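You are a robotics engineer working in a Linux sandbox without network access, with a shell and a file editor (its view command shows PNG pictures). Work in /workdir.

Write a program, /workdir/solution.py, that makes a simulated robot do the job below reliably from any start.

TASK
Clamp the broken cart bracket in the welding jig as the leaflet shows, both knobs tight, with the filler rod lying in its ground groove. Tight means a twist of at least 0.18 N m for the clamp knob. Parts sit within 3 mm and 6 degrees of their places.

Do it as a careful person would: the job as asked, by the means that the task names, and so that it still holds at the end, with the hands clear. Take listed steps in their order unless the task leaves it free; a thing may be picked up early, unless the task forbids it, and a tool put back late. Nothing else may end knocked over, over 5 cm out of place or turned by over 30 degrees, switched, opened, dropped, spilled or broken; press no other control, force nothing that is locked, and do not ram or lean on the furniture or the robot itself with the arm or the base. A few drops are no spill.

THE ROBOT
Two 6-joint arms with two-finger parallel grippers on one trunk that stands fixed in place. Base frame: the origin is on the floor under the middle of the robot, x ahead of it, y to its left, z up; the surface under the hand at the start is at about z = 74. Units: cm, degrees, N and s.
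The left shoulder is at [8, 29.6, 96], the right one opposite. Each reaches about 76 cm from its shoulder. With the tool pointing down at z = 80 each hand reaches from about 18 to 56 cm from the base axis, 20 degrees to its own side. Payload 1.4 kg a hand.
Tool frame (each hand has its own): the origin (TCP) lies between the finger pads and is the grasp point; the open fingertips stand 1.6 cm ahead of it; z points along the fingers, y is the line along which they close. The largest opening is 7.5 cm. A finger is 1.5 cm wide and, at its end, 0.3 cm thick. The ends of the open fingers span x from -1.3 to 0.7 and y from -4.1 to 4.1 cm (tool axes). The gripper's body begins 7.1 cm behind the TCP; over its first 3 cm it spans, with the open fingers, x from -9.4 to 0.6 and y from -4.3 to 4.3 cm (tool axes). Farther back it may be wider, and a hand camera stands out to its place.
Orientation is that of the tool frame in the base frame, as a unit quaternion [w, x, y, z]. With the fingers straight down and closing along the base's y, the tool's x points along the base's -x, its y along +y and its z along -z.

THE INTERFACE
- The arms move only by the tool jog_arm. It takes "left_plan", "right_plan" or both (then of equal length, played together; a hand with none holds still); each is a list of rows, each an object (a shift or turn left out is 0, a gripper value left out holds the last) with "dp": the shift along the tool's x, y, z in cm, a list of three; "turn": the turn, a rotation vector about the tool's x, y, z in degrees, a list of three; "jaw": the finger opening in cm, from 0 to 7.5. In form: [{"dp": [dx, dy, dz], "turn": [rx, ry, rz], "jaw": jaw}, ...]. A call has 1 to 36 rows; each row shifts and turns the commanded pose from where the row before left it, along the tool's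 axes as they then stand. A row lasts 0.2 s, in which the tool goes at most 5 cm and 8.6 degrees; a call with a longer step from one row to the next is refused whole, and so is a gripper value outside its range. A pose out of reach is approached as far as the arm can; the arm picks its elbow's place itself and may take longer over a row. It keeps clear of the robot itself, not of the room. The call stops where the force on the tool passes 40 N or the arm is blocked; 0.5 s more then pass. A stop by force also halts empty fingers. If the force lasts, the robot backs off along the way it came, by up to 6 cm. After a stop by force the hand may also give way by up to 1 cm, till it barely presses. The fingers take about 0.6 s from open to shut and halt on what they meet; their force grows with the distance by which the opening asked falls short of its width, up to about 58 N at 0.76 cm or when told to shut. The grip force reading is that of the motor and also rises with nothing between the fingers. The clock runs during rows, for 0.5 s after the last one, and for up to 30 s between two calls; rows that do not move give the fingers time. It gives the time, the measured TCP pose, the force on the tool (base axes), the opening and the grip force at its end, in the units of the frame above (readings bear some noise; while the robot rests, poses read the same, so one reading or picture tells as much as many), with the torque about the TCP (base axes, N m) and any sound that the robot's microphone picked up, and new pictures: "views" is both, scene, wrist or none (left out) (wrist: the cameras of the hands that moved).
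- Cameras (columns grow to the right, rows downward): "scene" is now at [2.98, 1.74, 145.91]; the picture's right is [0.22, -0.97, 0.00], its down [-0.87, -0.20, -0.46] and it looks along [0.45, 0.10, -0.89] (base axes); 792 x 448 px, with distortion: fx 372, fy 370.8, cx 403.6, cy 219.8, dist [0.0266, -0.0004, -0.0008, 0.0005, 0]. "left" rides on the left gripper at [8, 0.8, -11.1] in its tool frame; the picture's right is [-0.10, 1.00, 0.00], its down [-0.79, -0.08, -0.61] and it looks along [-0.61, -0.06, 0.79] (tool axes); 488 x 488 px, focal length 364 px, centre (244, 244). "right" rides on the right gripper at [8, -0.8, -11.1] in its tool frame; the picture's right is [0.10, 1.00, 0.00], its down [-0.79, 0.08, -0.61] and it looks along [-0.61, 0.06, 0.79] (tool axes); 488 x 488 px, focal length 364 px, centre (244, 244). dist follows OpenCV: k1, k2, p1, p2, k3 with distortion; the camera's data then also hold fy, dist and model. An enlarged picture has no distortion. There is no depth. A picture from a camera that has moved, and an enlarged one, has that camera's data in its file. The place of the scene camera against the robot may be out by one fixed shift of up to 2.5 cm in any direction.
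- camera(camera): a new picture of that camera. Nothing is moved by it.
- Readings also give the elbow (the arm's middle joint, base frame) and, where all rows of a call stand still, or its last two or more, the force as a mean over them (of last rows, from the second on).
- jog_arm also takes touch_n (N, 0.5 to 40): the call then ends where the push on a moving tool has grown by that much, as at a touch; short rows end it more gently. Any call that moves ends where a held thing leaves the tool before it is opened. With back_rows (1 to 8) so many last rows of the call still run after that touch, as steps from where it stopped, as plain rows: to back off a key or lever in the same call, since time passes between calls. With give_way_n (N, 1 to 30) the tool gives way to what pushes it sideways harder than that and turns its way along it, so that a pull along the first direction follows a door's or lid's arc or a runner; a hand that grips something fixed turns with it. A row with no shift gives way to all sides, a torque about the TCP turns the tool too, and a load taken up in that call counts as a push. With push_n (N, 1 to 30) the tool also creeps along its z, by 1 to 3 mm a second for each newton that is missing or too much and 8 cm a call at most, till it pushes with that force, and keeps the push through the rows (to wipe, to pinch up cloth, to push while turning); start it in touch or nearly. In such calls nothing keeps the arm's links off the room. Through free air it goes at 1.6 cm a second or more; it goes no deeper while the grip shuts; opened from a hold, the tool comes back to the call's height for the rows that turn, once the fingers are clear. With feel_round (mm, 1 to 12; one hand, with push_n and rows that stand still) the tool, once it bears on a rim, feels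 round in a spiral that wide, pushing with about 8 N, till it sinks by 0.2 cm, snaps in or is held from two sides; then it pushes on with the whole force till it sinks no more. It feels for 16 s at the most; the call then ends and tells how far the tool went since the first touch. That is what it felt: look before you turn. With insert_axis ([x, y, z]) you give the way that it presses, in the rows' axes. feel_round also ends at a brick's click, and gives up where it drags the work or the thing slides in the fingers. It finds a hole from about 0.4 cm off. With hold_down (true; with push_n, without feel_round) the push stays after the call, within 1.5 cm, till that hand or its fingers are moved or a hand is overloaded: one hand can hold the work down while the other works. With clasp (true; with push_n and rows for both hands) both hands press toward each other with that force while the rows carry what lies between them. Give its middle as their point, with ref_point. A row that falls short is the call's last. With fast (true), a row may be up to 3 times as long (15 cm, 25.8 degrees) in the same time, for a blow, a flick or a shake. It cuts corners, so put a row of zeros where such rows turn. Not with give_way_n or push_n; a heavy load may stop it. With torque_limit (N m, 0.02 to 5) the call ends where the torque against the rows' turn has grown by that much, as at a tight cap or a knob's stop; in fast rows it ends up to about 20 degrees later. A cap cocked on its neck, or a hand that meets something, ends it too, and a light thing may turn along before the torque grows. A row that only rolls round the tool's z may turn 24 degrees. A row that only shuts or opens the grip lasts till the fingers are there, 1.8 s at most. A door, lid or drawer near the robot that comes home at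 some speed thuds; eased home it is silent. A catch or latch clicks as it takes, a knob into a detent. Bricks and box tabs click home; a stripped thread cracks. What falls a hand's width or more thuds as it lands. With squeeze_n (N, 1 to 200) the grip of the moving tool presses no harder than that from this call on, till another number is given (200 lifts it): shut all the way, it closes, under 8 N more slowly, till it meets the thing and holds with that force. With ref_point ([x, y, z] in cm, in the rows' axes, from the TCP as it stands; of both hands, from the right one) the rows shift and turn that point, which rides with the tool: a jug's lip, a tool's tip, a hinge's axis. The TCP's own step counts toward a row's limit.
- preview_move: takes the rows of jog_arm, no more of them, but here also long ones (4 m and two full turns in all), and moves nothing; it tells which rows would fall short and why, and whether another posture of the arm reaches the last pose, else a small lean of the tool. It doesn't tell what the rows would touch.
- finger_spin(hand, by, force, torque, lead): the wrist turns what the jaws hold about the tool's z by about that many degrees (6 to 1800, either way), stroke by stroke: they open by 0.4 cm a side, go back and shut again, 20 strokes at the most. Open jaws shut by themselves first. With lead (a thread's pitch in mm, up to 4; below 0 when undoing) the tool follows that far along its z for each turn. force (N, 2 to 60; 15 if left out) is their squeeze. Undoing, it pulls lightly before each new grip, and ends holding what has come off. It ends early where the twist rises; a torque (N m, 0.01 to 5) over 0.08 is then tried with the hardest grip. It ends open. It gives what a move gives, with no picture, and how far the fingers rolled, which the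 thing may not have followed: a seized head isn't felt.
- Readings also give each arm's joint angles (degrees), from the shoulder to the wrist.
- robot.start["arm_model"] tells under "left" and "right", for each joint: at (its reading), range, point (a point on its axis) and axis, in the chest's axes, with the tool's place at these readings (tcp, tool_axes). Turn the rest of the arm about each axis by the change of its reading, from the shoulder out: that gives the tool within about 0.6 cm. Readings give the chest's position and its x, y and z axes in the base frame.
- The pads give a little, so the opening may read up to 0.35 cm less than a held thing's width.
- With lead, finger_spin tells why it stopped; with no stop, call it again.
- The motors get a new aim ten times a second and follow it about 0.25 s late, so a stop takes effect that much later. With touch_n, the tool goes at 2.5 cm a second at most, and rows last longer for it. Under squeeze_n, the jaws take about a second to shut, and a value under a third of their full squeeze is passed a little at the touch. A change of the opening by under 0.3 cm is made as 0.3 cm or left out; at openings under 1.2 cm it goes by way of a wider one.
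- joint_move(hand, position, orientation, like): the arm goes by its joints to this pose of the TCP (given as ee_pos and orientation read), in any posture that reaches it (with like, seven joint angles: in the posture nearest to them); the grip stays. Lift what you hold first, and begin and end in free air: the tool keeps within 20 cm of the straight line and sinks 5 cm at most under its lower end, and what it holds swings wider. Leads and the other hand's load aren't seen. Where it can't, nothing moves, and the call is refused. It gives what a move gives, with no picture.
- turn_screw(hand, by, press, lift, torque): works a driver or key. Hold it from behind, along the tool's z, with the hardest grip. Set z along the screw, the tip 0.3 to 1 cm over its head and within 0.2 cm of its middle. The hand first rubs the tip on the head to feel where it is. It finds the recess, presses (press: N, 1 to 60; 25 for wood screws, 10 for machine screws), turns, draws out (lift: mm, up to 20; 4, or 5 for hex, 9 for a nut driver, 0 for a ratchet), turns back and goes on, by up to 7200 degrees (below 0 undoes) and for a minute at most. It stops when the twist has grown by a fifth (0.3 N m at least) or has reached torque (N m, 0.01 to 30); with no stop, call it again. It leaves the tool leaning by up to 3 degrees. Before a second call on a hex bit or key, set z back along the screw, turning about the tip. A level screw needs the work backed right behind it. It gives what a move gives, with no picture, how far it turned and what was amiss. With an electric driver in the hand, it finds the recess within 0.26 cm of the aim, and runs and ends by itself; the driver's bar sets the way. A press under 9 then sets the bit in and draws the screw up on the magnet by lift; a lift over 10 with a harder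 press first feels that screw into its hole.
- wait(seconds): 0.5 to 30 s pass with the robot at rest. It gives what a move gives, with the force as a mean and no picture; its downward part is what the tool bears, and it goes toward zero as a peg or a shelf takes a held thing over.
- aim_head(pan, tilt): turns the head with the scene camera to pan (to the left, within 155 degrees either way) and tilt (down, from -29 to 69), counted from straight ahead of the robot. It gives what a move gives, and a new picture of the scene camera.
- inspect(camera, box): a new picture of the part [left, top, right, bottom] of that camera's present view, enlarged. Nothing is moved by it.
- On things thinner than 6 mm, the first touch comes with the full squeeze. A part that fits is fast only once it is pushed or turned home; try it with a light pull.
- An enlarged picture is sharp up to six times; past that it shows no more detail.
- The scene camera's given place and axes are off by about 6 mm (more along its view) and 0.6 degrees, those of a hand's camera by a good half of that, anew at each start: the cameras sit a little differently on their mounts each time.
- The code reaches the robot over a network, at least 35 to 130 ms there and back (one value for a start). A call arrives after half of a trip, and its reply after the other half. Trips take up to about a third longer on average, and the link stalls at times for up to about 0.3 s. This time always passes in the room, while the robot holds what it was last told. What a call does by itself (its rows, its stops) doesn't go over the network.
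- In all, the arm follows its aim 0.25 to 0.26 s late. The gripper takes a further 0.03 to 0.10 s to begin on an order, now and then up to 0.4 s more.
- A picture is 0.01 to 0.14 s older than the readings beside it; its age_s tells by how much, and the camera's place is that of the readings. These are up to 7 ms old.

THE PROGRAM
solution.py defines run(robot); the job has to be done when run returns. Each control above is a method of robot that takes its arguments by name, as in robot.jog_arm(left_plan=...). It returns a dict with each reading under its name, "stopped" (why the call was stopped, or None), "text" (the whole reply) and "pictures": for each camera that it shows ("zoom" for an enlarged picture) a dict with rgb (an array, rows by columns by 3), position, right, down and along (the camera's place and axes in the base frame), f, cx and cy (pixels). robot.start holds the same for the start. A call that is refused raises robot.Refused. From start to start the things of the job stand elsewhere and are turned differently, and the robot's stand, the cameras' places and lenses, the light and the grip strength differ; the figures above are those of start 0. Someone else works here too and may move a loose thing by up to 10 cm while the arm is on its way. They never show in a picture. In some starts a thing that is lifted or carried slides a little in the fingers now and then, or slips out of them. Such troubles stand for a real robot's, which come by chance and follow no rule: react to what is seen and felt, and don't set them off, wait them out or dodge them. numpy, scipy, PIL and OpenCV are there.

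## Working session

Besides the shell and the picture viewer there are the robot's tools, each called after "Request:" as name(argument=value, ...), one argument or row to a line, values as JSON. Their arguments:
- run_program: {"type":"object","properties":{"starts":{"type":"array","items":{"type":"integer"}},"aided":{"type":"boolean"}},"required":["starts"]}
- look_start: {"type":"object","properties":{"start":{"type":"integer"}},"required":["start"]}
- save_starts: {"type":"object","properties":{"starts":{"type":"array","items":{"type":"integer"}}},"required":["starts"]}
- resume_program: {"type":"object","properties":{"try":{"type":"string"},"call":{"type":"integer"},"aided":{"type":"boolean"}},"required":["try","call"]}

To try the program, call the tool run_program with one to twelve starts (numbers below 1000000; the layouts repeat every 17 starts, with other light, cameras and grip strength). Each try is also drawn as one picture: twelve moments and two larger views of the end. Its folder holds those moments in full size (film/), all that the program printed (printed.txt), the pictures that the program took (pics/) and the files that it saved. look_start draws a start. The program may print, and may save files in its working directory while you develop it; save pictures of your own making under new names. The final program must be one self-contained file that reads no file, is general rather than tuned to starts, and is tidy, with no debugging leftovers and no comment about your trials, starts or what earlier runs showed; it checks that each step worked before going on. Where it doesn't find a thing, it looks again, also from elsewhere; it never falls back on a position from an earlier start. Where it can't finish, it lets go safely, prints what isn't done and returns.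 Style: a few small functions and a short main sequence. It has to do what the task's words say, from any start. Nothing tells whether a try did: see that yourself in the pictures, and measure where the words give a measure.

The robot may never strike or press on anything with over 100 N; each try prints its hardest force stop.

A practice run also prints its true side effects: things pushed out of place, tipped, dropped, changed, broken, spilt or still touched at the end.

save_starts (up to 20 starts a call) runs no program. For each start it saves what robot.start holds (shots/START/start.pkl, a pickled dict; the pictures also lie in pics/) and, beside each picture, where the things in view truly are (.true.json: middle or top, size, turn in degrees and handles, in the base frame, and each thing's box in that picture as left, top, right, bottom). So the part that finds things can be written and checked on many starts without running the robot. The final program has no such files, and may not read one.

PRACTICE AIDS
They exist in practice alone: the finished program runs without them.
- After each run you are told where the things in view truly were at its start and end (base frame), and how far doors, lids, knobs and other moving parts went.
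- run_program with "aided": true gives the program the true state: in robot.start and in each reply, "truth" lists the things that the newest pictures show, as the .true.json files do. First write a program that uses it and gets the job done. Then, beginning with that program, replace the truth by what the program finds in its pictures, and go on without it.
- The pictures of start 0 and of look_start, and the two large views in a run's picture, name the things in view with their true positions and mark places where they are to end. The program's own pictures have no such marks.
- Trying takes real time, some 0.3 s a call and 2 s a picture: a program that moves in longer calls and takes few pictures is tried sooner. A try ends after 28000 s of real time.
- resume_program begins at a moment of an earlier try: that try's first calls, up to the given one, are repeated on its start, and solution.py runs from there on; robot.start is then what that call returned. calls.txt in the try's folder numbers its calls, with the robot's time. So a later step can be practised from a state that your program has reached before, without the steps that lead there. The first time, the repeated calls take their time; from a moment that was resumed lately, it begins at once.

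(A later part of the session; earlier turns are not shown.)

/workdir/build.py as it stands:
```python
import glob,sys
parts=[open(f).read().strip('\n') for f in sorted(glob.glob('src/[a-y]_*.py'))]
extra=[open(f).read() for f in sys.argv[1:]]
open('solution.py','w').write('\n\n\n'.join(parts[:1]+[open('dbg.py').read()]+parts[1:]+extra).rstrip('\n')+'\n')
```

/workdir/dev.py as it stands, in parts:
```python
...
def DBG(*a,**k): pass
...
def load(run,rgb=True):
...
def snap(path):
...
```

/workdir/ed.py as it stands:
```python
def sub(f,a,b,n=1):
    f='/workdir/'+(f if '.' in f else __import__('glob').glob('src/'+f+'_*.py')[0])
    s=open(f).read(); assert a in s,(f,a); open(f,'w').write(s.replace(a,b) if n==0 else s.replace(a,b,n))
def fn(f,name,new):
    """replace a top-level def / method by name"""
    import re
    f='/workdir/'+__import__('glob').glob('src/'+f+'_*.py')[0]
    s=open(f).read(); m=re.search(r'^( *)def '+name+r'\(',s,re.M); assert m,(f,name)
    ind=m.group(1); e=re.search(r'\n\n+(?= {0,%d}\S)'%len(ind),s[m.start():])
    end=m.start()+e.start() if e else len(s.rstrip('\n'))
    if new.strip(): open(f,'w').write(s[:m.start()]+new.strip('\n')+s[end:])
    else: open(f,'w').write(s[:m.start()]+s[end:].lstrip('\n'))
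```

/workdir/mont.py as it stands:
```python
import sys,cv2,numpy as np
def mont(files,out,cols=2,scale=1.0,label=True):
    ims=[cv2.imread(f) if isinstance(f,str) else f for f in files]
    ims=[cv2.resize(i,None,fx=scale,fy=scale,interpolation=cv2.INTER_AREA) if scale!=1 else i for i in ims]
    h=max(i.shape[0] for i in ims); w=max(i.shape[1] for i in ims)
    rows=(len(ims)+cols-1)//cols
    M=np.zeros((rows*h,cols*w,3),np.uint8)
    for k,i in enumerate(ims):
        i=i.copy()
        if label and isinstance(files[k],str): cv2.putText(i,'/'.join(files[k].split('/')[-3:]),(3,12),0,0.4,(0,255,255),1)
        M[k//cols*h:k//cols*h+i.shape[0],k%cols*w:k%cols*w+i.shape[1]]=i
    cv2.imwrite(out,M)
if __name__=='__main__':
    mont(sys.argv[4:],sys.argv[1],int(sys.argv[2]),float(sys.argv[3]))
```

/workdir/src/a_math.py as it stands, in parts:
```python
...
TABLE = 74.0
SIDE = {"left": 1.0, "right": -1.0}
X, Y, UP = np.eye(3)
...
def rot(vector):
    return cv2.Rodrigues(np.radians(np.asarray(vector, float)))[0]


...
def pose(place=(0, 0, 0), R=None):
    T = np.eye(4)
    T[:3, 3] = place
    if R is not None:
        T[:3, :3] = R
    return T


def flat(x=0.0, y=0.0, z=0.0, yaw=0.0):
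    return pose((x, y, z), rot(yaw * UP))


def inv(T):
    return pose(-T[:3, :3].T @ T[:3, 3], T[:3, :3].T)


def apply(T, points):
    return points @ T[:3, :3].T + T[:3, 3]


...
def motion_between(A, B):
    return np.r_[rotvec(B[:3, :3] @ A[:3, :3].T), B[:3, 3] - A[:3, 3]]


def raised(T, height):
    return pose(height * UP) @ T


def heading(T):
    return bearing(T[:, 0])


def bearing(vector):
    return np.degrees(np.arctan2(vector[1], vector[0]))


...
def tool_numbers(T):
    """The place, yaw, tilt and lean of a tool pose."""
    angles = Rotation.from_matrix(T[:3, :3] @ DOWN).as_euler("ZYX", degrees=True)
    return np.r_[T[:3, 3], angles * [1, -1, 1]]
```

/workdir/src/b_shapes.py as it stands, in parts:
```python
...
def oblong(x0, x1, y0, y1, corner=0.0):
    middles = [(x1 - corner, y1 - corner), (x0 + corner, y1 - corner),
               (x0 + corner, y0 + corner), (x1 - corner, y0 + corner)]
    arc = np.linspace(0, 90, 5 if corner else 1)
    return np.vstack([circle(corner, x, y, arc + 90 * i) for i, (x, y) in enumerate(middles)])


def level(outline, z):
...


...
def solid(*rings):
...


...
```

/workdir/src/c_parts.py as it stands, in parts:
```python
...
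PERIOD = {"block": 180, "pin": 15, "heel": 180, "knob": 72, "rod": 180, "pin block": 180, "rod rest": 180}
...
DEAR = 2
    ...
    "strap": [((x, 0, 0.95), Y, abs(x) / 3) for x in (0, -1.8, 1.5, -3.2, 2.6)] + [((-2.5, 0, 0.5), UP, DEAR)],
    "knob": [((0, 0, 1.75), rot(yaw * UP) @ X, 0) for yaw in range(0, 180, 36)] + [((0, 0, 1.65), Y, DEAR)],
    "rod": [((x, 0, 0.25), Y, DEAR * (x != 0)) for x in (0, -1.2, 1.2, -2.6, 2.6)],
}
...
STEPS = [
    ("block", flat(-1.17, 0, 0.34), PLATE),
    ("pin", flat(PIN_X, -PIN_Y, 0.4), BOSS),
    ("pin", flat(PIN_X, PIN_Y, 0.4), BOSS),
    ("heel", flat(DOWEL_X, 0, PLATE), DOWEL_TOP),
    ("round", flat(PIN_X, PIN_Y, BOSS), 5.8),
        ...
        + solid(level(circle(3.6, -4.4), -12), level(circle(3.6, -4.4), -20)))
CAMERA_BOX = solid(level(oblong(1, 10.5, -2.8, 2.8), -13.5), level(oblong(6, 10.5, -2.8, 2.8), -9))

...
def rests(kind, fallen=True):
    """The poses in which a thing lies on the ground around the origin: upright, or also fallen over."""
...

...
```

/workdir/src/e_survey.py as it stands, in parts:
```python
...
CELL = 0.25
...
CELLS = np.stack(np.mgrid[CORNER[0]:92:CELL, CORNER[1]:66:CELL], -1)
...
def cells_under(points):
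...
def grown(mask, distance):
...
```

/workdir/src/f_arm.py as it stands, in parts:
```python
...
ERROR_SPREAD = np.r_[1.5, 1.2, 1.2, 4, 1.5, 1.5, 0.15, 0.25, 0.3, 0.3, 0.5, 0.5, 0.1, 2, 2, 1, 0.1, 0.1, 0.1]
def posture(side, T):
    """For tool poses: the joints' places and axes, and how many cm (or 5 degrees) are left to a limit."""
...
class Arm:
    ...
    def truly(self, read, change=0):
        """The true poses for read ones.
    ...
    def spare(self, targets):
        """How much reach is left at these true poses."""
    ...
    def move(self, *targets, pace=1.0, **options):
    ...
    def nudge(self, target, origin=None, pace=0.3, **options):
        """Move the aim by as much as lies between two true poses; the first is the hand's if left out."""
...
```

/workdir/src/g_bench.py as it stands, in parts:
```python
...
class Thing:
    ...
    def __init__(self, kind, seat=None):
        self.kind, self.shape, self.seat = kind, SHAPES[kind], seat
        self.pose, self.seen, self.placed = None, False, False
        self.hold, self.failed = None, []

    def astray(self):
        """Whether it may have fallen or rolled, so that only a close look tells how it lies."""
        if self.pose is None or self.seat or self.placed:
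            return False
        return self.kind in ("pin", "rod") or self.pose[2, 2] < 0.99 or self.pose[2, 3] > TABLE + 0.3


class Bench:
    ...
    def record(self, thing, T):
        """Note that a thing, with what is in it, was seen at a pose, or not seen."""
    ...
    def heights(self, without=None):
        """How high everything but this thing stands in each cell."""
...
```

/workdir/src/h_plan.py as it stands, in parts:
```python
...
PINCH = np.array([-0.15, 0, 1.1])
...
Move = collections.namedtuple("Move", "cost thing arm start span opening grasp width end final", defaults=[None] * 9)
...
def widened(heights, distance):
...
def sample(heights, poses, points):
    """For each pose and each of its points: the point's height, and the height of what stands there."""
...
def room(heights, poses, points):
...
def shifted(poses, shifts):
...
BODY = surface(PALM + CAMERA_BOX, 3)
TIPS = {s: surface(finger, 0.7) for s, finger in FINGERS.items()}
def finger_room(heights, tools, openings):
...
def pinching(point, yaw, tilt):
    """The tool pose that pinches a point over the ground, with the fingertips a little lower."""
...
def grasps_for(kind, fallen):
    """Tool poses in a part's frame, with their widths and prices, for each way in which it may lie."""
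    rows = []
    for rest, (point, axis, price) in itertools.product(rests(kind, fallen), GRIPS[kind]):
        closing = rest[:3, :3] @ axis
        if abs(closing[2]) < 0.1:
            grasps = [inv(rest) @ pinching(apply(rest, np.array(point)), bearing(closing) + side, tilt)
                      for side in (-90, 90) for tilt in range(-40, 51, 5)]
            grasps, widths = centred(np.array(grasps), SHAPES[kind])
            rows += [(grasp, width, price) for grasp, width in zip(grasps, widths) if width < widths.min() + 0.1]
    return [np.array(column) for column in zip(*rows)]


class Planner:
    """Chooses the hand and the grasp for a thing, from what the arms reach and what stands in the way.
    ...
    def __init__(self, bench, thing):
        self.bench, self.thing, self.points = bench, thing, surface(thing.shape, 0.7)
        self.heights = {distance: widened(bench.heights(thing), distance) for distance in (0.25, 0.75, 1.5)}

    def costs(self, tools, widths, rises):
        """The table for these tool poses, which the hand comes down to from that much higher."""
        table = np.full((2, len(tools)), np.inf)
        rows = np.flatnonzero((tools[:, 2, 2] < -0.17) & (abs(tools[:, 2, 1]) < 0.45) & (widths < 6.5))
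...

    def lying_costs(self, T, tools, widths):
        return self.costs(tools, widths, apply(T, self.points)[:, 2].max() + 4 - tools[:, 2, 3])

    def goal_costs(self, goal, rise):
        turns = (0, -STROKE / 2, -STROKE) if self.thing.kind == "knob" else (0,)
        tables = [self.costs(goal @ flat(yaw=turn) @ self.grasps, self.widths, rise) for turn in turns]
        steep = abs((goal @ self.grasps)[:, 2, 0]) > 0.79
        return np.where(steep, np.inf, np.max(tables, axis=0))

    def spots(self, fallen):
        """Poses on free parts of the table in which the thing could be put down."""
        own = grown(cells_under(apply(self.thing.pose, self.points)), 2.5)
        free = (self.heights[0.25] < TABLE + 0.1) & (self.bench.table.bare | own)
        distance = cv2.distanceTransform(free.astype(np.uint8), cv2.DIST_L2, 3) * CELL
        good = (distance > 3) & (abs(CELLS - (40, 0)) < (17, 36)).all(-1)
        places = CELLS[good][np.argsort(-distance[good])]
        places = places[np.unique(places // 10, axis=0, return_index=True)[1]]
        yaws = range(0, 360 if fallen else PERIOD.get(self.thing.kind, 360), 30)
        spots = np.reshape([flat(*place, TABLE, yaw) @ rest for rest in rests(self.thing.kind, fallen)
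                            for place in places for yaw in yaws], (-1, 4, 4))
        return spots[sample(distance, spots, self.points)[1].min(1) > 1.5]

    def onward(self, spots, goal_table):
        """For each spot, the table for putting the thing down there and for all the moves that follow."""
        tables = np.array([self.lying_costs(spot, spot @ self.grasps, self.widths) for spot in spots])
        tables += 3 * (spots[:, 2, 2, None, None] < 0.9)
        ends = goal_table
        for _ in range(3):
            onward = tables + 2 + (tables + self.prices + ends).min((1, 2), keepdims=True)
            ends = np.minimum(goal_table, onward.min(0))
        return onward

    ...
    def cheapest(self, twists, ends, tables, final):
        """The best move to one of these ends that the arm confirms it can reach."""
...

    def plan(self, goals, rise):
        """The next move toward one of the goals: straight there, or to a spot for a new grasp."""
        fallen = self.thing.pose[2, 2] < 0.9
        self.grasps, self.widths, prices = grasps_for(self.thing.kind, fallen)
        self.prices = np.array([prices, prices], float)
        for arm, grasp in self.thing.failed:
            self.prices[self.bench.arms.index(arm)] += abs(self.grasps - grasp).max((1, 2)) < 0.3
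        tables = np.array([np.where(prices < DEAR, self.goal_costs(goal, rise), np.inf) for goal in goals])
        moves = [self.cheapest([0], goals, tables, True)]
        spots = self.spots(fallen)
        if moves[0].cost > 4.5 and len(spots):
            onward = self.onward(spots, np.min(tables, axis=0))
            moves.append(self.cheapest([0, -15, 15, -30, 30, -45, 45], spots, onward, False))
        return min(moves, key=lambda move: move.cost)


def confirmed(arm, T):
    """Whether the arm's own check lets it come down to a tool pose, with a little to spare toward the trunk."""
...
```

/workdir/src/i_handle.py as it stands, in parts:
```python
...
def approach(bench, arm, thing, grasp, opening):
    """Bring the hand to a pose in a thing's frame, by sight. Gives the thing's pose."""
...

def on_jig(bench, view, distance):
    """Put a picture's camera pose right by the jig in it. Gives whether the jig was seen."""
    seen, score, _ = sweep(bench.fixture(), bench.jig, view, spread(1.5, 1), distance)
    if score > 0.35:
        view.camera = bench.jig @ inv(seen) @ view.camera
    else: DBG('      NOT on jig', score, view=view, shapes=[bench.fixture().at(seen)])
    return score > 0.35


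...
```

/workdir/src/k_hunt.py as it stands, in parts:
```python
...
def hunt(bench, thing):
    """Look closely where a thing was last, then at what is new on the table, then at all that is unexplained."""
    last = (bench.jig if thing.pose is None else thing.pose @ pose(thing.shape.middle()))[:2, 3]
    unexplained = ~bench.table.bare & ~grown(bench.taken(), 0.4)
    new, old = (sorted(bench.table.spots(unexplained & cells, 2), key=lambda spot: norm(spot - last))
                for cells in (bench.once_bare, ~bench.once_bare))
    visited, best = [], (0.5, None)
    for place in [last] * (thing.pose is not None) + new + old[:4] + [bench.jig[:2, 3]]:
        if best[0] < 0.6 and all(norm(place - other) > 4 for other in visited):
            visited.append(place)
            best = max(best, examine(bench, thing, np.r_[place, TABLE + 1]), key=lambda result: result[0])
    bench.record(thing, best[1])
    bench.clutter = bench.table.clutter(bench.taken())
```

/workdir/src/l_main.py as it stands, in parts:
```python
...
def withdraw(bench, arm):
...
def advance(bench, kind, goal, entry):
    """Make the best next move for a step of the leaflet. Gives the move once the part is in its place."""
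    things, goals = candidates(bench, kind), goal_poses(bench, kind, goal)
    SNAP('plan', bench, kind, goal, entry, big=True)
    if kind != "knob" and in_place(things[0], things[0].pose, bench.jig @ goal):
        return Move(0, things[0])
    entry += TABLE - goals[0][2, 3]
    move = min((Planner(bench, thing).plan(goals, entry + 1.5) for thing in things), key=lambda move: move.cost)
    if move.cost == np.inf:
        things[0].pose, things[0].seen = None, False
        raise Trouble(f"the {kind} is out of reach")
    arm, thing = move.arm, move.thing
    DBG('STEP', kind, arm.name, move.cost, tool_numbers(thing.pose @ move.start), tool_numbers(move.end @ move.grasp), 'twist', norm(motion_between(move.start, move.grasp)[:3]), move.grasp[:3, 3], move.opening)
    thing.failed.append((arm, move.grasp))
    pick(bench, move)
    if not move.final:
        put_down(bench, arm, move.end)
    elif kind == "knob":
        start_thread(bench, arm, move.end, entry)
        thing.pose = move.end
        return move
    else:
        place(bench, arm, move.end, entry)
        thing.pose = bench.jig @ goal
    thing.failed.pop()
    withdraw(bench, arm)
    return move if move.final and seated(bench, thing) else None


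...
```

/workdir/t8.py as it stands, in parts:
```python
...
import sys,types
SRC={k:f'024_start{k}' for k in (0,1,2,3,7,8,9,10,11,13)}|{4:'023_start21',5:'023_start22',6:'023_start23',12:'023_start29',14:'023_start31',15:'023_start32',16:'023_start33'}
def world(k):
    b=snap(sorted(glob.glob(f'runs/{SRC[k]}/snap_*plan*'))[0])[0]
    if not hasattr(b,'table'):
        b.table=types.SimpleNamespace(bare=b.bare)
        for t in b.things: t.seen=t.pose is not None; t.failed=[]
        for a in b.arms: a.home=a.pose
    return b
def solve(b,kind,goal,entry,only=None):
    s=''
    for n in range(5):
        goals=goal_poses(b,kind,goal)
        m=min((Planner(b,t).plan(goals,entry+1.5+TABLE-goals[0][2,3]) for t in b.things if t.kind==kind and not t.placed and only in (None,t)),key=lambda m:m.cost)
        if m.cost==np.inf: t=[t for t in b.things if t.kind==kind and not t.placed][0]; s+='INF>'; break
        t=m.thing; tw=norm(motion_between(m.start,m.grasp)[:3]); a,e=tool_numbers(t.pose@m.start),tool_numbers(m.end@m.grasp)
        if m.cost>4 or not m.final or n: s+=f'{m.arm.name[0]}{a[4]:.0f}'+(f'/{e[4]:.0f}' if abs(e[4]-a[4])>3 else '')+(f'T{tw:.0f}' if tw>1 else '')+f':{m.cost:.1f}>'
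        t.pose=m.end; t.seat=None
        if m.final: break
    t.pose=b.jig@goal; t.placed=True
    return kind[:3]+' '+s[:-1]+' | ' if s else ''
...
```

View /workdir/runs/027_start0/side.png

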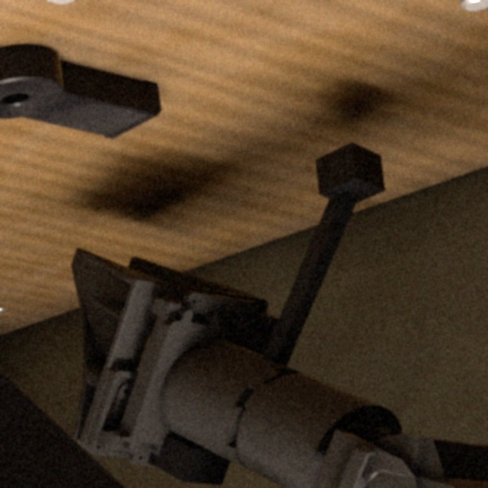

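```bash
cd /workdir && python3 - <<'E'
from ed import *
sub('c','CAMERA_BOX = solid(level(oblong(1, 10.5, -2.8, 2.8), -13.5), level(oblong(6, 10.5, -2.8, 2.8), -9))',
 'CAMERA_BOX = solid(*[level(oblong(x0, x1, -2.4, 2.4), z) for x0, x1, z in ((0.6, 9, -14.5), (0.6, 10.6, -12.7), (7, 9.1, -10.3))])')
sub('h','for tilt in range(-40, 51, 5)]','for tilt in range(-40, 56, 5)]')
sub('h','[:, 2, 0]) > 0.79','[:, 2, 0]) > 0.83')
sub('h','''        self.heights = {distance: widened(bench.heights(thing), distance) for distance in (0.25, 0.75, 1.5)}
''','''        self.heights = {distance: widened(bench.heights(thing), distance) for distance in (0.25, 0.75, 1.5)}
        own = thing.seen and grown(cells_under(apply(thing.pose, self.points)), 2.5)
        free = (self.heights[0.25] < TABLE + 0.1) & (bench.table.bare | own)
        self.free = cv2.distanceTransform(free.astype(np.uint8), cv2.DIST_L2, 3) * CELL
''')
fn('h','spots','''    def spots(self, fallen):
        """Poses on free parts of the table in which the thing could be put down."""
        good = (self.free > 3) & (abs(CELLS - (40, 0)) < (17, 36)).all(-1)
        places = CELLS[good][np.argsort(-self.free[good])]
        places = places[np.unique(places // 10, axis=0, return_index=True)[1]]
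        yaws = range(0, 360 if fallen else PERIOD.get(self.thing.kind, 360), 30)
        spots = np.reshape([flat(*place, TABLE, yaw) @ rest for rest in rests(self.thing.kind, fallen)
                            for place in places for yaw in yaws], (-1, 4, 4))
        return spots[sample(self.free, spots, self.points)[1].min(1) > 1.5]''')
sub('h','''    def plan(self, goals, rise):''','''    def push(self, turn, later):
        """The best move that pushes the thing one way with shut fingers, to where they can take it."""
        T, shape = self.thing.pose, self.thing.shape
        way, middle = flat(yaw=heading(T) + turn)[:3, 0], apply(T, shape.middle())
        path = np.array([pose(length * way) @ T for length in range(1, 6)])
        if (room(-widened(-self.heights[0.25], 0.5), path, self.points).min() > -0.3
                and sample(self.free, path, shape.middle()[None])[1][-1] > 0.7):
            tools = np.array([raised(pinching(np.r_[middle[:2], 1.05], bearing(way) + yaw, tilt), TABLE)
                              for yaw in range(0, 360, 90) for tilt in (0, 15, 30)])
            lead = (tools @ (*PINCH, 1))[:, :3] @ way + 1.3 - (apply(T, self.points) @ way).min()
            tools = shifted(tools, -lead[:, None] * way)
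            table = np.maximum(*(self.costs(shifted(tools, length * way), 0 * lead, 5) for length in (0, 5.5)))
            table += 3 + bool(turn % 90) + later(path[-1])
            for side, k in zip(*np.unravel_index(table.argsort(None)[:4], table.shape)):
                if table[side, k] < np.inf and confirmed(self.bench.arms[side], tools[k]):
                    return Move(table[side, k], self.thing, self.bench.arms[side], inv(T) @ tools[k], end=path[-1])
        return Move(np.inf)

    def plan(self, goals, rise):''')
E
grep -n "def plan" -A22 src/h_plan.py
```

```text
185:    def plan(self, goals, rise):
186-        """The next move toward one of the goals: straight there, or to a spot for a new grasp."""
187-        fallen = self.thing.pose[2, 2] < 0.9
188-        self.grasps, self.widths, prices = grasps_for(self.thing.kind, fallen)
189-        self.prices = np.array([prices, prices], float)
190-        for arm, grasp in self.thing.failed:
191-            self.prices[self.bench.arms.index(arm)] += abs(self.grasps - grasp).max((1, 2)) < 0.3
192-        tables = np.array([np.where(prices < DEAR, self.goal_costs(goal, rise), np.inf) for goal in goals])
193-        moves = [self.cheapest([0], goals, tables, True)]
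194-        spots = self.spots(fallen)
195-        if moves[0].cost > 4.5 and len(spots):
196-            onward = self.onward(spots, np.min(tables, axis=0))
197-            moves.append(self.cheapest([0, -15, 15, -30, 30, -45, 45], spots, onward, False))
198-        return min(moves, key=lambda move: move.cost)
199-
200-
201-def confirmed(arm, T):
202-    """Whether the arm's own check lets it come down to a tool pose, with a little to spare toward the trunk."""
203-    return arm.reaches([pose((-0.8 * (T[0, 3] < 38), 0, z)) @ arm.reading_for(T) for z in (4, -0.3)])
204-
205-
206-def goal_poses(bench, kind, goal):
207-    """The poses of a part that fill its place, from where the fingers let go of it."""
```

```bash
cd /workdir && python3 - <<'E'
from ed import *
fn('h','push','''    def push(self, turn, remaining):
        """The best move that pushes the thing one way with shut fingers, to where they can take it."""
        T, middle = self.thing.pose, self.thing.shape.middle()
        way, points = flat(yaw=heading(T) + turn)[:3, 0], apply(T, self.points)
        path = np.array([pose(length * way) @ T for length in range(1, 6)])
        if (room(-widened(-self.heights[0.25], 0.5), path, self.points).min() > -0.3
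                and sample(self.free, path, middle[None])[1][-1] > 0.7):
            tools = np.array([raised(pinching(np.r_[apply(T, middle)[:2], 1.05], bearing(way) + yaw, tilt), TABLE)
                              for yaw in range(0, 360, 90) for tilt in (0, 15, 30)])
            tips = np.array([apply(each, np.vstack(list(TIPS.values()))) for each in tools])
            front = np.where(tips[..., 2] < points[:, 2].max() + 0.3, tips @ way, -np.inf).max(1)
            tools = shifted(tools, np.outer((points @ way).min() - 0.5 - front, way))
            table = np.maximum(*(self.costs(shifted(tools, length * way), np.zeros(len(tools)), 5) for length in (0, 5.5)))
            table += 3 + bool(turn % 90) + (self.lying_costs(path[-1]) + self.prices + remaining).min()
            for side, k in zip(*np.unravel_index(table.argsort(None)[:4], table.shape)):
                if table[side, k] < np.inf and confirmed(self.bench.arms[side], tools[k]):
                    return Move(table[side, k], self.thing, self.bench.arms[side], inv(T) @ tools[k], end=path[-1])
        return Move(np.inf)''')
fn('h','lying_costs','''    def lying_costs(self, T, tools=None, widths=None):
        """The table for the thing lying at a pose: with its grasps, or with these tool poses."""
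        tools, widths = (T @ self.grasps, self.widths) if tools is None else (tools, widths)
        return self.costs(tools, widths, apply(T, self.points)[:, 2].max() + 4 - tools[:, 2, 3])''')
sub('h','self.lying_costs(spot, spot @ self.grasps, self.widths) for spot','self.lying_costs(spot) for spot')
sub('h','''            moves.append(self.cheapest([0, -15, 15, -30, 30, -45, 45], spots, onward, False))
''','''            moves.append(self.cheapest([0, -15, 15, -30, 30, -45, 45], spots, onward, False))
            if min(move.cost for move in moves) == np.inf and self.thing.pose[2, 3] < TABLE + 3 and not self.thing.seat:
                moves += [self.push(turn, np.min([*tables, *onward], axis=0)) for turn in range(0, 360, 30)]
''')
sub('h','straight there, or to a spot for a new grasp.','straight there, to a spot for a new grasp, or a push.')
sub('i','''def on_jig(''','''def push(bench, move):
    approach(bench, move.arm, move.thing, move.start, 0)
    move.arm.nudge(pose(1.2 * (move.end - move.thing.pose)[:3, 3]) @ move.arm.pose, pace=0.15)
    bench.record(move.thing, move.end)


def on_jig(''')
sub('l','''    DBG('STEP', kind''','''    if move.grasp is None:
        DBG('STEP push', arm.name, move.cost, tool_numbers(thing.pose @ move.start), move.end[:3, 3] - thing.pose[:3, 3])
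        push(bench, move)
        return withdraw(bench, arm)
    DBG('STEP', kind''')
sub('t8.py',"t=m.thing; tw=","t=m.thing\n        if m.grasp is None: s+=f'PUSH{m.arm.name[0]}{(m.end-t.pose)[:2,3]}:{m.cost:.1f}>'; t.pose=m.end; continue\n        tw=")
sub('t8.py',"f'024_start{k}' for k in (0,1,2,3,7,8,9,10,11,13)}","f'026_start{k}' for k in (0,1,2,3,7,8,9,10,11,13)}")
E
(python3 t8.py 0 > v/o0.txt 2>&1 & python3 t8.py 1 > v/o1.txt 2>&1; wait); cat v/o0.txt v/o1.txt
```

```text
0 squ r30T15:5.8>r20:0.0 | str l20:2.0>r20:0.0 |  24
2 str l20:2.5>r35:0.5 |  9
4 str l-0:2.5>r20:0.0 |  16
6 rou l40:4.3>r20:0.2 | str l25:2.8>r20:0.0 |  23
8 hee r50T30:7.1>l40:0.8 | squ l40:4.5 | str l30:2.7>l20:0.5 | str l-25:6.6>r25:0.2 | kno r40:3.0>r30:0.2 |  33
10 pin l25:2.2>r20:0.0 | hee r45T45:12.2>r40:0.8 |  8
12 str l15:2.1>r25:0.1 | str l20:2.1>r20:0.0 |  25
14 kno r25:2.3>r30:0.2 | kno r20:2.1>r20:0.1 |  14
16 blo l50:4.7>l20:0.0 | str l5:2.2>r20:0.0 |  18
1 squ r50:4.5 | str l-5:3.0>l30:0.2 |  13
3 pin l25:2.2>r20:0.0 | str PUSHl[-0.44  4.98]:5.3>l40:1.6 |  23
5 squ r25:2.3>l20:0.2 | str l-5:3.2>l15:0.1 | str l-20:4.6>l20:0.0 |  28
7 pin l25:2.2>r20:0.0 | squ r40T30:7.0>r10:0.3 |  11
9 str l45T45:8.1>r20:0.5 |  15
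11  6
13 hee r25:8.9>l50:6.8 | str l20:2.7>r40:0.7 | kno INF |  18
15  4
```

```bash
cd /workdir && cat > t21.py <<'E'
from dev import *
import t8
b=t8.world(13)
print(b.jig[:3,3],[a.errors for a in b.arms])
for t in b.things:
    if t.kind=='heel': t.pose=b.jig@STEPS[3][1]
t=max([t for t in b.things if t.kind=='knob'],key=lambda t:t.pose[0,3]); a=b.arms[1]
P=Planner(b,t); print(t.pose[:3,3],heading(t.pose))
for tilt in (50,55,57,60):
  for yaw in (-10,7,25):
    T=raised(pinching(np.r_[t.pose[:2,3],1.75],yaw,tilt),TABLE)
    print(tilt,yaw,T[:3,3],a.spare(T).round(2),a.spare(raised(T,4)).round(2),'body',room(P.heights[0.75],T[None],BODY),'fing',finger_room(P.heights[0.25],T[None],np.array([4.]))) 
E
python3 t21.py
```

```text
[54.72  2.94 74.  ] [array([ 0.55,  1.02, -0.95,  0.76, -1.72, -1.3 ,  0.05,  0.03,  0.48,  0.02, -0.31, -0.56,  0.  ,  0.51,  0.4 ,  0.27,  0.05,  0.03, -0.07]), array([ 0.35,  0.74, -1.4 , -3.14,  0.89,  3.54,  0.17,  0.06,  0.4 ,  0.13,  0.04, -0.3 ,  0.  , -0.61,  0.35,  0.82,  0.12, -0.  , -0.08])]
[ 77.4  -20.84  74.  ] 58.06579587106949
50 -10 [ 76.47 -20.67  76.48] -3.25 -3.3 body [2.13] fing [1.]
50 7 [ 76.46 -20.95  76.48] -2.56 -2.6 body [2.13] fing [1.]
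50 25 [ 76.54 -21.23  76.48] -3.34 -3.39 body [2.13] fing [1.]
55 -10 [ 76.42 -20.66  76.4 ] -1.74 -1.68 body [0.85] fing [1.]
55 7 [ 76.42 -20.96  76.4 ] -1.0 -0.92 body [0.85] fing [1.]
55 25 [ 76.5  -21.25  76.4 ] -1.83 -1.77 body [0.85] fing [1.]
57 -10 [ 76.41 -20.66  76.36] -1.18 -1.07 body [0.34] fing [1.]
57 7 [ 76.4  -20.96  76.36] -0.42 -0.3 body [0.34] fing [1.]
57 25 [ 76.49 -21.26  76.36] -1.28 -1.17 body [0.34] fing [1.]
60 -10 [ 76.38 -20.66  76.3 ] -0.41 -0.22 body [-0.53] fing [1.]
60 7 [ 76.38 -20.96  76.3 ] 0.44 0.67 body [-0.53] fing [1.]
60 25 [ 76.46 -21.27  76.3 ] -0.51 -0.32 body [-0.53] fing [1.]
```

```bash
cd /workdir && cat > t22.py <<'E'
from dev import *
JIG={0:(43.7,2),1:(48.7,7),2:(48.7,-3),3:(43.7,-8),6:(43.7,-8),7:(48.7,-3),8:(48.7,2),9:(43.7,-8),10:(48.7,-3),11:(43.7,7),13:(53.7,2)}
def refit(a,mean,sp):
    a.errors=mean.copy()
    for _ in range(4):
        C,p=np.diag(sp**-2),(mean-a.errors)/sp**2; chi=0
        for read,rel,known,w in a.sightings:
            shown=a.truly(read)@rel
            S=np.array([motion_between(shown,a.truly(read,c)@rel)/0.01 for c in 0.01*np.eye(19)])
            r=motion_between(shown,known); C=C+S@w@S.T; p=p+S@w@r; chi+=r@w@r
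        a.errors=a.errors+np.linalg.solve(C,p)
    return chi,(((a.errors-mean)/sp)**2).sum(),np.sqrt(np.diag(np.linalg.inv(C)))
for k in JIG:
    b=snap(sorted(glob.glob(f'runs/026_start{k}/snap_*plan*'))[0])[0]
    ws=np.r_[b.jig[:2,3]-JIG[k],0]
    print(k,'shift',ws)
    for a in b.arms:
        c0=refit(a,np.zeros(19),ERROR_SPREAD); e0=a.errors.copy()
        m=np.zeros(19); m[13:16]=ws; sp=ERROR_SPREAD.copy(); sp[13:16]=0.1
        c1=refit(a,m,sp)
        print('  ',f'{c0[0]:.0f}+{c0[1]:.0f} | {c1[0]:.0f}+{c1[1]:.0f}',e0[:6],e0[13:16]-ws,c0[2][13:16],'|',a.errors[:6])
E
python3 t22.py
```

```text
0 shift [-0.76 -0.11  0.  ]
   8+7 | 39+45 [ 0.32  0.56 -0.92  6.47  0.6   1.66] [ 2.02  0.42 -0.25] [0.23 0.23 0.23] | [ 2.3   2.89 -2.26  6.46  0.99  3.48]
   11+11 | 13+15 [-0.7   1.85 -1.11  3.54 -0.61  0.16] [ 0.62 -0.16  0.15] [0.24 0.23 0.25] | [-1.3   2.34 -1.66  3.7  -0.77 -0.37]
1 shift [0.07 0.48 0.  ]
   17+6 | 35+36 [-0.53  0.21  0.25 -3.2  -0.2   0.66] [-0.76  0.44  1.1 ] [0.22 0.28 0.24] | [-0.65 -2.06  0.89 -2.56 -0.38  0.58]
   14+5 | 20+18 [-0.16  0.56 -0.89 -0.83  0.26  0.68] [-0.63 -0.23  0.75] [0.26 0.23 0.27] | [ 0.2  -1.06 -0.56 -0.35  0.37  1.06]
2 shift [ 1.55 -0.68  0.  ]
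   14+17 | 20+22 [ 0.06  0.76 -0.61  1.1  -1.21 -5.32] [0.11 0.32 0.64] [0.24 0.23 0.26] | [ 0.3   0.16 -0.97  1.53 -1.17 -5.15]
   12+10 | 21+23 [ 0.46  0.74 -1.03 -0.35  0.84  3.36] [-0.45 -0.52  0.59] [0.23 0.26 0.25] | [ 0.36 -0.77 -0.51 -0.14  0.98  3.24]
3 shift [ 1.27 -0.71  0.  ]
   6+4 | 20+24 [ 0.39 -0.1  -0.54 -1.83  0.54 -1.58] [-1.18  0.2   0.49] [0.24 0.22 0.25] | [-0.42 -2.05  0.45 -1.64  0.31 -2.31]
   10+6 | 51+81 [ 0.31 -1.11  0.33 -5.51  0.42 -0.23] [-2.1  -0.21  0.61] [0.19 0.25 0.21] | [ 1.42 -4.49  2.56 -5.32  0.98  0.63]
6 shift [-1.15 -1.1   0.  ]
   13+8 | 40+20 [-0.79  1.34 -0.26  0.88 -1.14 -1.86] [0.81 0.72 0.82] [0.24 0.2  0.26] | [ 0.22  0.85 -0.95  1.25 -0.9  -1.02]
   22+10 | 23+11 [-0.01 -0.04  0.07  0.68  1.92  1.17] [-0.1   0.51  0.12] [0.2  0.26 0.22] | [ 0.59  0.05 -0.17  0.92  1.89  1.78]
7 shift [ 0.97 -0.21  0.  ]
   6+4 | 23+38 [-0.1   0.11  0.06 -3.4   0.68 -0.12] [-1.18  0.43  0.8 ] [0.24 0.25 0.25] | [-0.63 -2.43  1.14 -3.03  0.41 -0.59]
   6+7 | 7+10 [-0.06  0.19 -0.26  1.51  2.1   2.36] [0.19 0.36 0.14] [0.23 0.25 0.24] | [ 0.13  0.64 -0.72  1.8   1.99  2.58]
8 shift [0.07 0.92 0.  ]
   10+12 | 19+14 [ 0.46  0.37 -0.24  2.1   1.42 -1.24] [0.73 0.22 0.33] [0.24 0.26 0.24] | [ 1.11  0.92 -1.04  2.45  1.61 -0.68]
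   12+8 | 16+13 [ 0.78  0.62 -1.01  0.74  2.14  2.27] [-0.04 -0.33  0.47] [0.24 0.24 0.26] | [ 0.62 -0.11 -1.03  0.99  2.15  2.14]
9 shift [0.04 0.48 0.  ]
   16+5 | 26+11 [ 0.45  0.89 -0.69  3.38 -0.   -1.55] [0.88 0.29 0.27] [0.24 0.2  0.26] | [ 1.3   1.38 -1.45  3.53  0.19 -0.81]
   7+9 | 11+16 [-0.39  0.56 -0.78  1.08 -1.98 -2.95] [ 0.26 -0.44  0.5 ] [0.21 0.25 0.21] | [-0.99  0.26 -0.94  1.4  -2.07 -3.51]
10 shift [-1.08  0.8   0.  ]
   11+14 | 25+35 [-0.16  1.35 -0.34 -2.65  0.18  0.74] [-0.9   0.28  0.92] [0.25 0.25 0.26] | [-0.63 -0.85  0.3  -2.12  0.    0.3 ]
   11+7 | 21+12 [ 0.52  0.9  -0.53  0.9   0.28  0.17] [ 0.53 -0.45  0.61] [0.24 0.26 0.24] | [-0.17  0.76 -1.15  1.36  0.14 -0.44]
11 shift [ 2.35 -0.56  0.  ]
   9+5 | 15+6 [ 0.17  0.47 -0.51  1.46 -0.49 -1.11] [0.35 0.2  0.46] [0.2  0.24 0.22] | [ 0.58  0.45 -0.95  1.83 -0.36 -0.77]
   12+4 | 16+7 [-0.33  0.67 -0.75  0.05  0.78  0.56] [-0.66  0.04  0.19] [0.24 0.22 0.26] | [ 0.22 -0.21 -0.3   0.18  0.91  1.06]
13 shift [1.02 0.94 0.  ]
   12+9 | 15+10 [ 0.55  1.02 -0.95  0.76 -1.72 -1.3 ] [-0.51 -0.53  0.27] [0.24 0.28 0.28] | [-0.18  0.51 -0.76  1.05 -1.72 -2.01]
   50+15 | 80+76 [ 0.35  0.74 -1.4  -3.14  0.89  3.54] [-1.63 -0.58  0.82] [0.25 0.27 0.28] | [ 0.98 -2.72  0.59 -2.86  1.27  4.13]
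```

```bash
cd /workdir && cat > t23.py <<'E'
from dev import *
for k,n in ((0,'left'),(3,'right'),(13,'right'),(11,'right')):
    L=load(f'026_start{k}',False); D=[]
    for e in L:
        r=e[2]
        if n+'_elbow' in r:
            w,x,y,z=r[n+'_orientation']; T=pose(r[n+'_ee_pos'],Rotation.from_quat([x,y,z,w]).as_matrix())
            p,a,s=posture(SIDE[n],T); D.append(np.r_[p[2]-r[n+'_elbow'],s,r[n+'_joint angles'][3]])
    D=np.array(D); print(k,n,np.median(D[:,:3],0),D[:,:3].std(0),D[np.argsort(D[:,4])[[0,len(D)//2]]])
print(L[0][2]['arm_model']['right'])
E
python3 t23.py; grep -h "short \[" runs/0{23,24,26}_start*/dbg.txt | grep -v "stopped in" | cut -c1-220 | head
```

```text
0 left [-0.02 -0.03  0.03] [0.04 0.02 0.03] [[  0.03  -0.05   0.08   2.45  52.5 ]
 [ -0.07  -0.02   0.02   2.26 112.1 ]]
3 right [ 0.01 -0.02 -0.  ] [0.03 0.04 0.03] [[  0.04   0.     0.03   5.49  67.1 ]
 [  0.    -0.05  -0.03   1.27 111.7 ]]
13 right [-0.02 -0.01 -0.04] [0.03 0.02 0.05] [[ -0.05   0.04   0.07   3.15  53.9 ]
 [ -0.02  -0.04  -0.04   1.43 113.3 ]]
11 right [ 0.01 -0.01  0.01] [0.03 0.05 0.04] [[ 0.03 -0.02 -0.14 -0.67 17.6 ]
 [-0.04 -0.02 -0.05  6.67 72.6 ]]
{'at': [44.9, 18.78, 0.0, 82.43, 78.62, 89.79, 44.79], 'range': [[-148.0, 173.0], [-88.0, 118.0], [0.0, 0.0], [2.0, 175.0], [-88.0, 88.0], [2.0, 178.0], [-118.0, 118.0]], 'point': [[6.0, -30.0, -4.09], [7.41, -28.59, 0.0], [7.41, -28.59, 0.0], [13.44, -22.59, 24.99], [31.29, -4.8, 26.12], [34.1, -2.0, 18.73], [31.3, -4.77, 15.19]], 'axis': [[0.0, 0.0, 1.0], [-0.7059, 0.7083, 0.0], [0.0, 0.0, 0.0], [-0.7059, 0.7083, 0.0], [-0.7059, 0.7083, 0.0], [-0.7083, -0.7059, -0.0029], [-0.0005, 0.0046, -1.0]], 'slides': [False, False, False, False, False, False, False], 'tcp': [26.89, -4.72, 2.09], 'tool_axes': [[-1.0, -0.002,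 0.0005], [-0.002, 1.0, 0.0046], [-0.0005, 0.0046, -1.0]]}
[40 73s]    short ["right hand out of reach, approached as far as the arm can: row 14 (row 14: the arm can't take that pose from this posture; short by 1.2 cm and 2.0 degrees)"] [ 0.36 -0.21  2.22  1.28  0.6   0.27]
[605 1125s]    short ['left hand out of reach, approached as far as the arm can: row 11 (row 11: joint 4 at its end (1 is at the shoulder); short by 0.3 cm and 7.0 degrees)'] [ -3.4   -3.19 -13.22   1.59  -0.57   1.95]
[606 1125s]    short ['left hand out of reach, approached as far as the arm can: row 2 (row 2: joint 4 at its end (1 is at the shoulder); short by 2.0 cm and 6.0 degrees)'] [-1.45 -0.24 -6.46  0.37 -0.11  0.4 ]
[608 1127s]    short ['left hand out of reach, approached as far as the arm can: row 3 (row 3: joint 4 at its end (1 is at the shoulder); short by 1.1 cm and 0.0 degrees)'] [ 0.9   2.55  1.18 -0.53  0.09  2.78]
[615 1131s]    short ['left hand out of reach, approached as far as the arm can: row 3 (row 3: joint 4 at its end (1 is at the shoulder); short by 1.1 cm and 0.0 degrees)'] [ 0.04  0.34 -0.07  0.15 -0.04  2.74]
[552 1055s]    short ['right hand out of reach, approached as far as the arm can: row 12 (row 12: joint 4 at its end (1 is at the shoulder); short by 0.2 cm and 3.0 degrees)'] [-0.15  0.   -4.53  0.29  0.23 -0.16]
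[554 1062s]    short ['right hand out of reach, approached as far as the arm can: row 12 (row 12: joint 4 at its end (1 is at the shoulder); short by 0.2 cm and 3.0 degrees)'] [ 0.04 -0.26 -3.29  0.3   0.27  0.24]
[556 1066s]    short ['right hand out of reach, approached as far as the arm can: row 12 (row 12: joint 4 at its end (1 is at the shoulder); short by 0.3 cm and 3.0 degrees)'] [ 0.51  0.16 -3.    0.19  0.36  0.12]
[558 1071s]    short ['right hand out of reach, approached as far as the arm can: row 12 (row 12: joint 4 at its end (1 is at the shoulder); short by 0.2 cm and 3.0 degrees)'] [ 0.47  0.03 -3.24  0.19  0.37 -0.02]
[565 1091s]    short ['right hand out of reach, approached as far as the arm can: row 2 (row 2: joint 4 at its end (1 is at the shoulder); short by 0.2 cm and 3.0 degrees)'] [ 0.83  0.05 -7.18  0.07  0.47  0.04]
```

```bash
cd /workdir && python3 - <<'E'
from ed import *
sub('c','''for yaw in range(0, 180, 36)] + [((0, 0, 1.65), Y, DEAR)],''','''for yaw in range(0, 180, 36)] + [((0, 0, 1.65), Y, DEAR)]
            + [(rot(yaw * UP) @ (0, 0.7, 2.15), rot(yaw * UP) @ X, 2 * DEAR) for yaw in range(0, 360, 36)],''')
sub('h','for tilt in range(-40, 56, 5)]','for tilt in (*range(-40, 56, 5), 58)]')
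sub('g','self.pose, self.seen, self.placed = None, False, False','self.pose, self.seen, self.placed, self.doubtful = None, False, False, False')
sub('g','return self.kind in ("pin", "rod") or self.pose[2, 2] < 0.99','return self.doubtful or self.kind in ("pin", "rod") or self.pose[2, 2] < 0.99')
sub('l','things[0].pose, things[0].seen = None, False','things[0].doubtful = True')
sub('k','''    bench.record(thing, best[1])
''','''    bench.record(thing, best[1])
    thing.doubtful = False
''')
sub('t8.py',"    return b\n","    for t in b.things: t.doubtful=False\n    return b\n")
E
cat > t24.py <<'E'
from t8 import *
b=world(13); t0=time.time()
print(''.join(solve(b,*step) for step in STEPS),round(time.time()-t0),flush=True)
E
python3 t24.py
```

```text
hee r25:8.9>l50:6.8 | str l20:2.7>r40:0.7 | kno r58:13.2>r40:0.8 |  19
```

```bash
cd /workdir && python3 st.py 023 | grep DROP | cut -c1-200; python3 build.py
```

```text
22:  blo.l+ pin.l+ pin.l+ hee.rSDROP!(a part slipped out of fingers) hee.r+ rou.l+ squ.rv squ.r+ str.lv str.l+ str.l+ kno.l+ kno.r+ rod.l+
29:  blo.r+ pin.l+ pin.l+ hee.rSDROP!(a part slipped out of fingers)!(no heel is to be seen)!(no heel is to be seen)
31:  blo.l+ pin.l++ pin.l+ hee.r+ rou.l+ squ.r+ str.lNNNNNN+S str.rSDROP!(a part slipped out of fingers) str.rNNNNNS+NNNNS+NNNNS+!(strap does not go in)v str.rNNNNNNS+NNNNNNS+NNNNNNS+!(strap does not 
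33:  blo.lv blo.l+ pin.l+ pin.lSDROP!(a part slipped out of fingers)!(no pin is to be seen)!(no pin is to be seen)
39:  blo.l+ pin.l+ pin.l+ hee.r+ rou.l+ squ.r!(square is not where it was) squ.rv squ.r+ str.l+ str.lv str.lSDROP!(a part slipped out of fingers) str.l+ kno.l+ kno.r+ rod.l+
```

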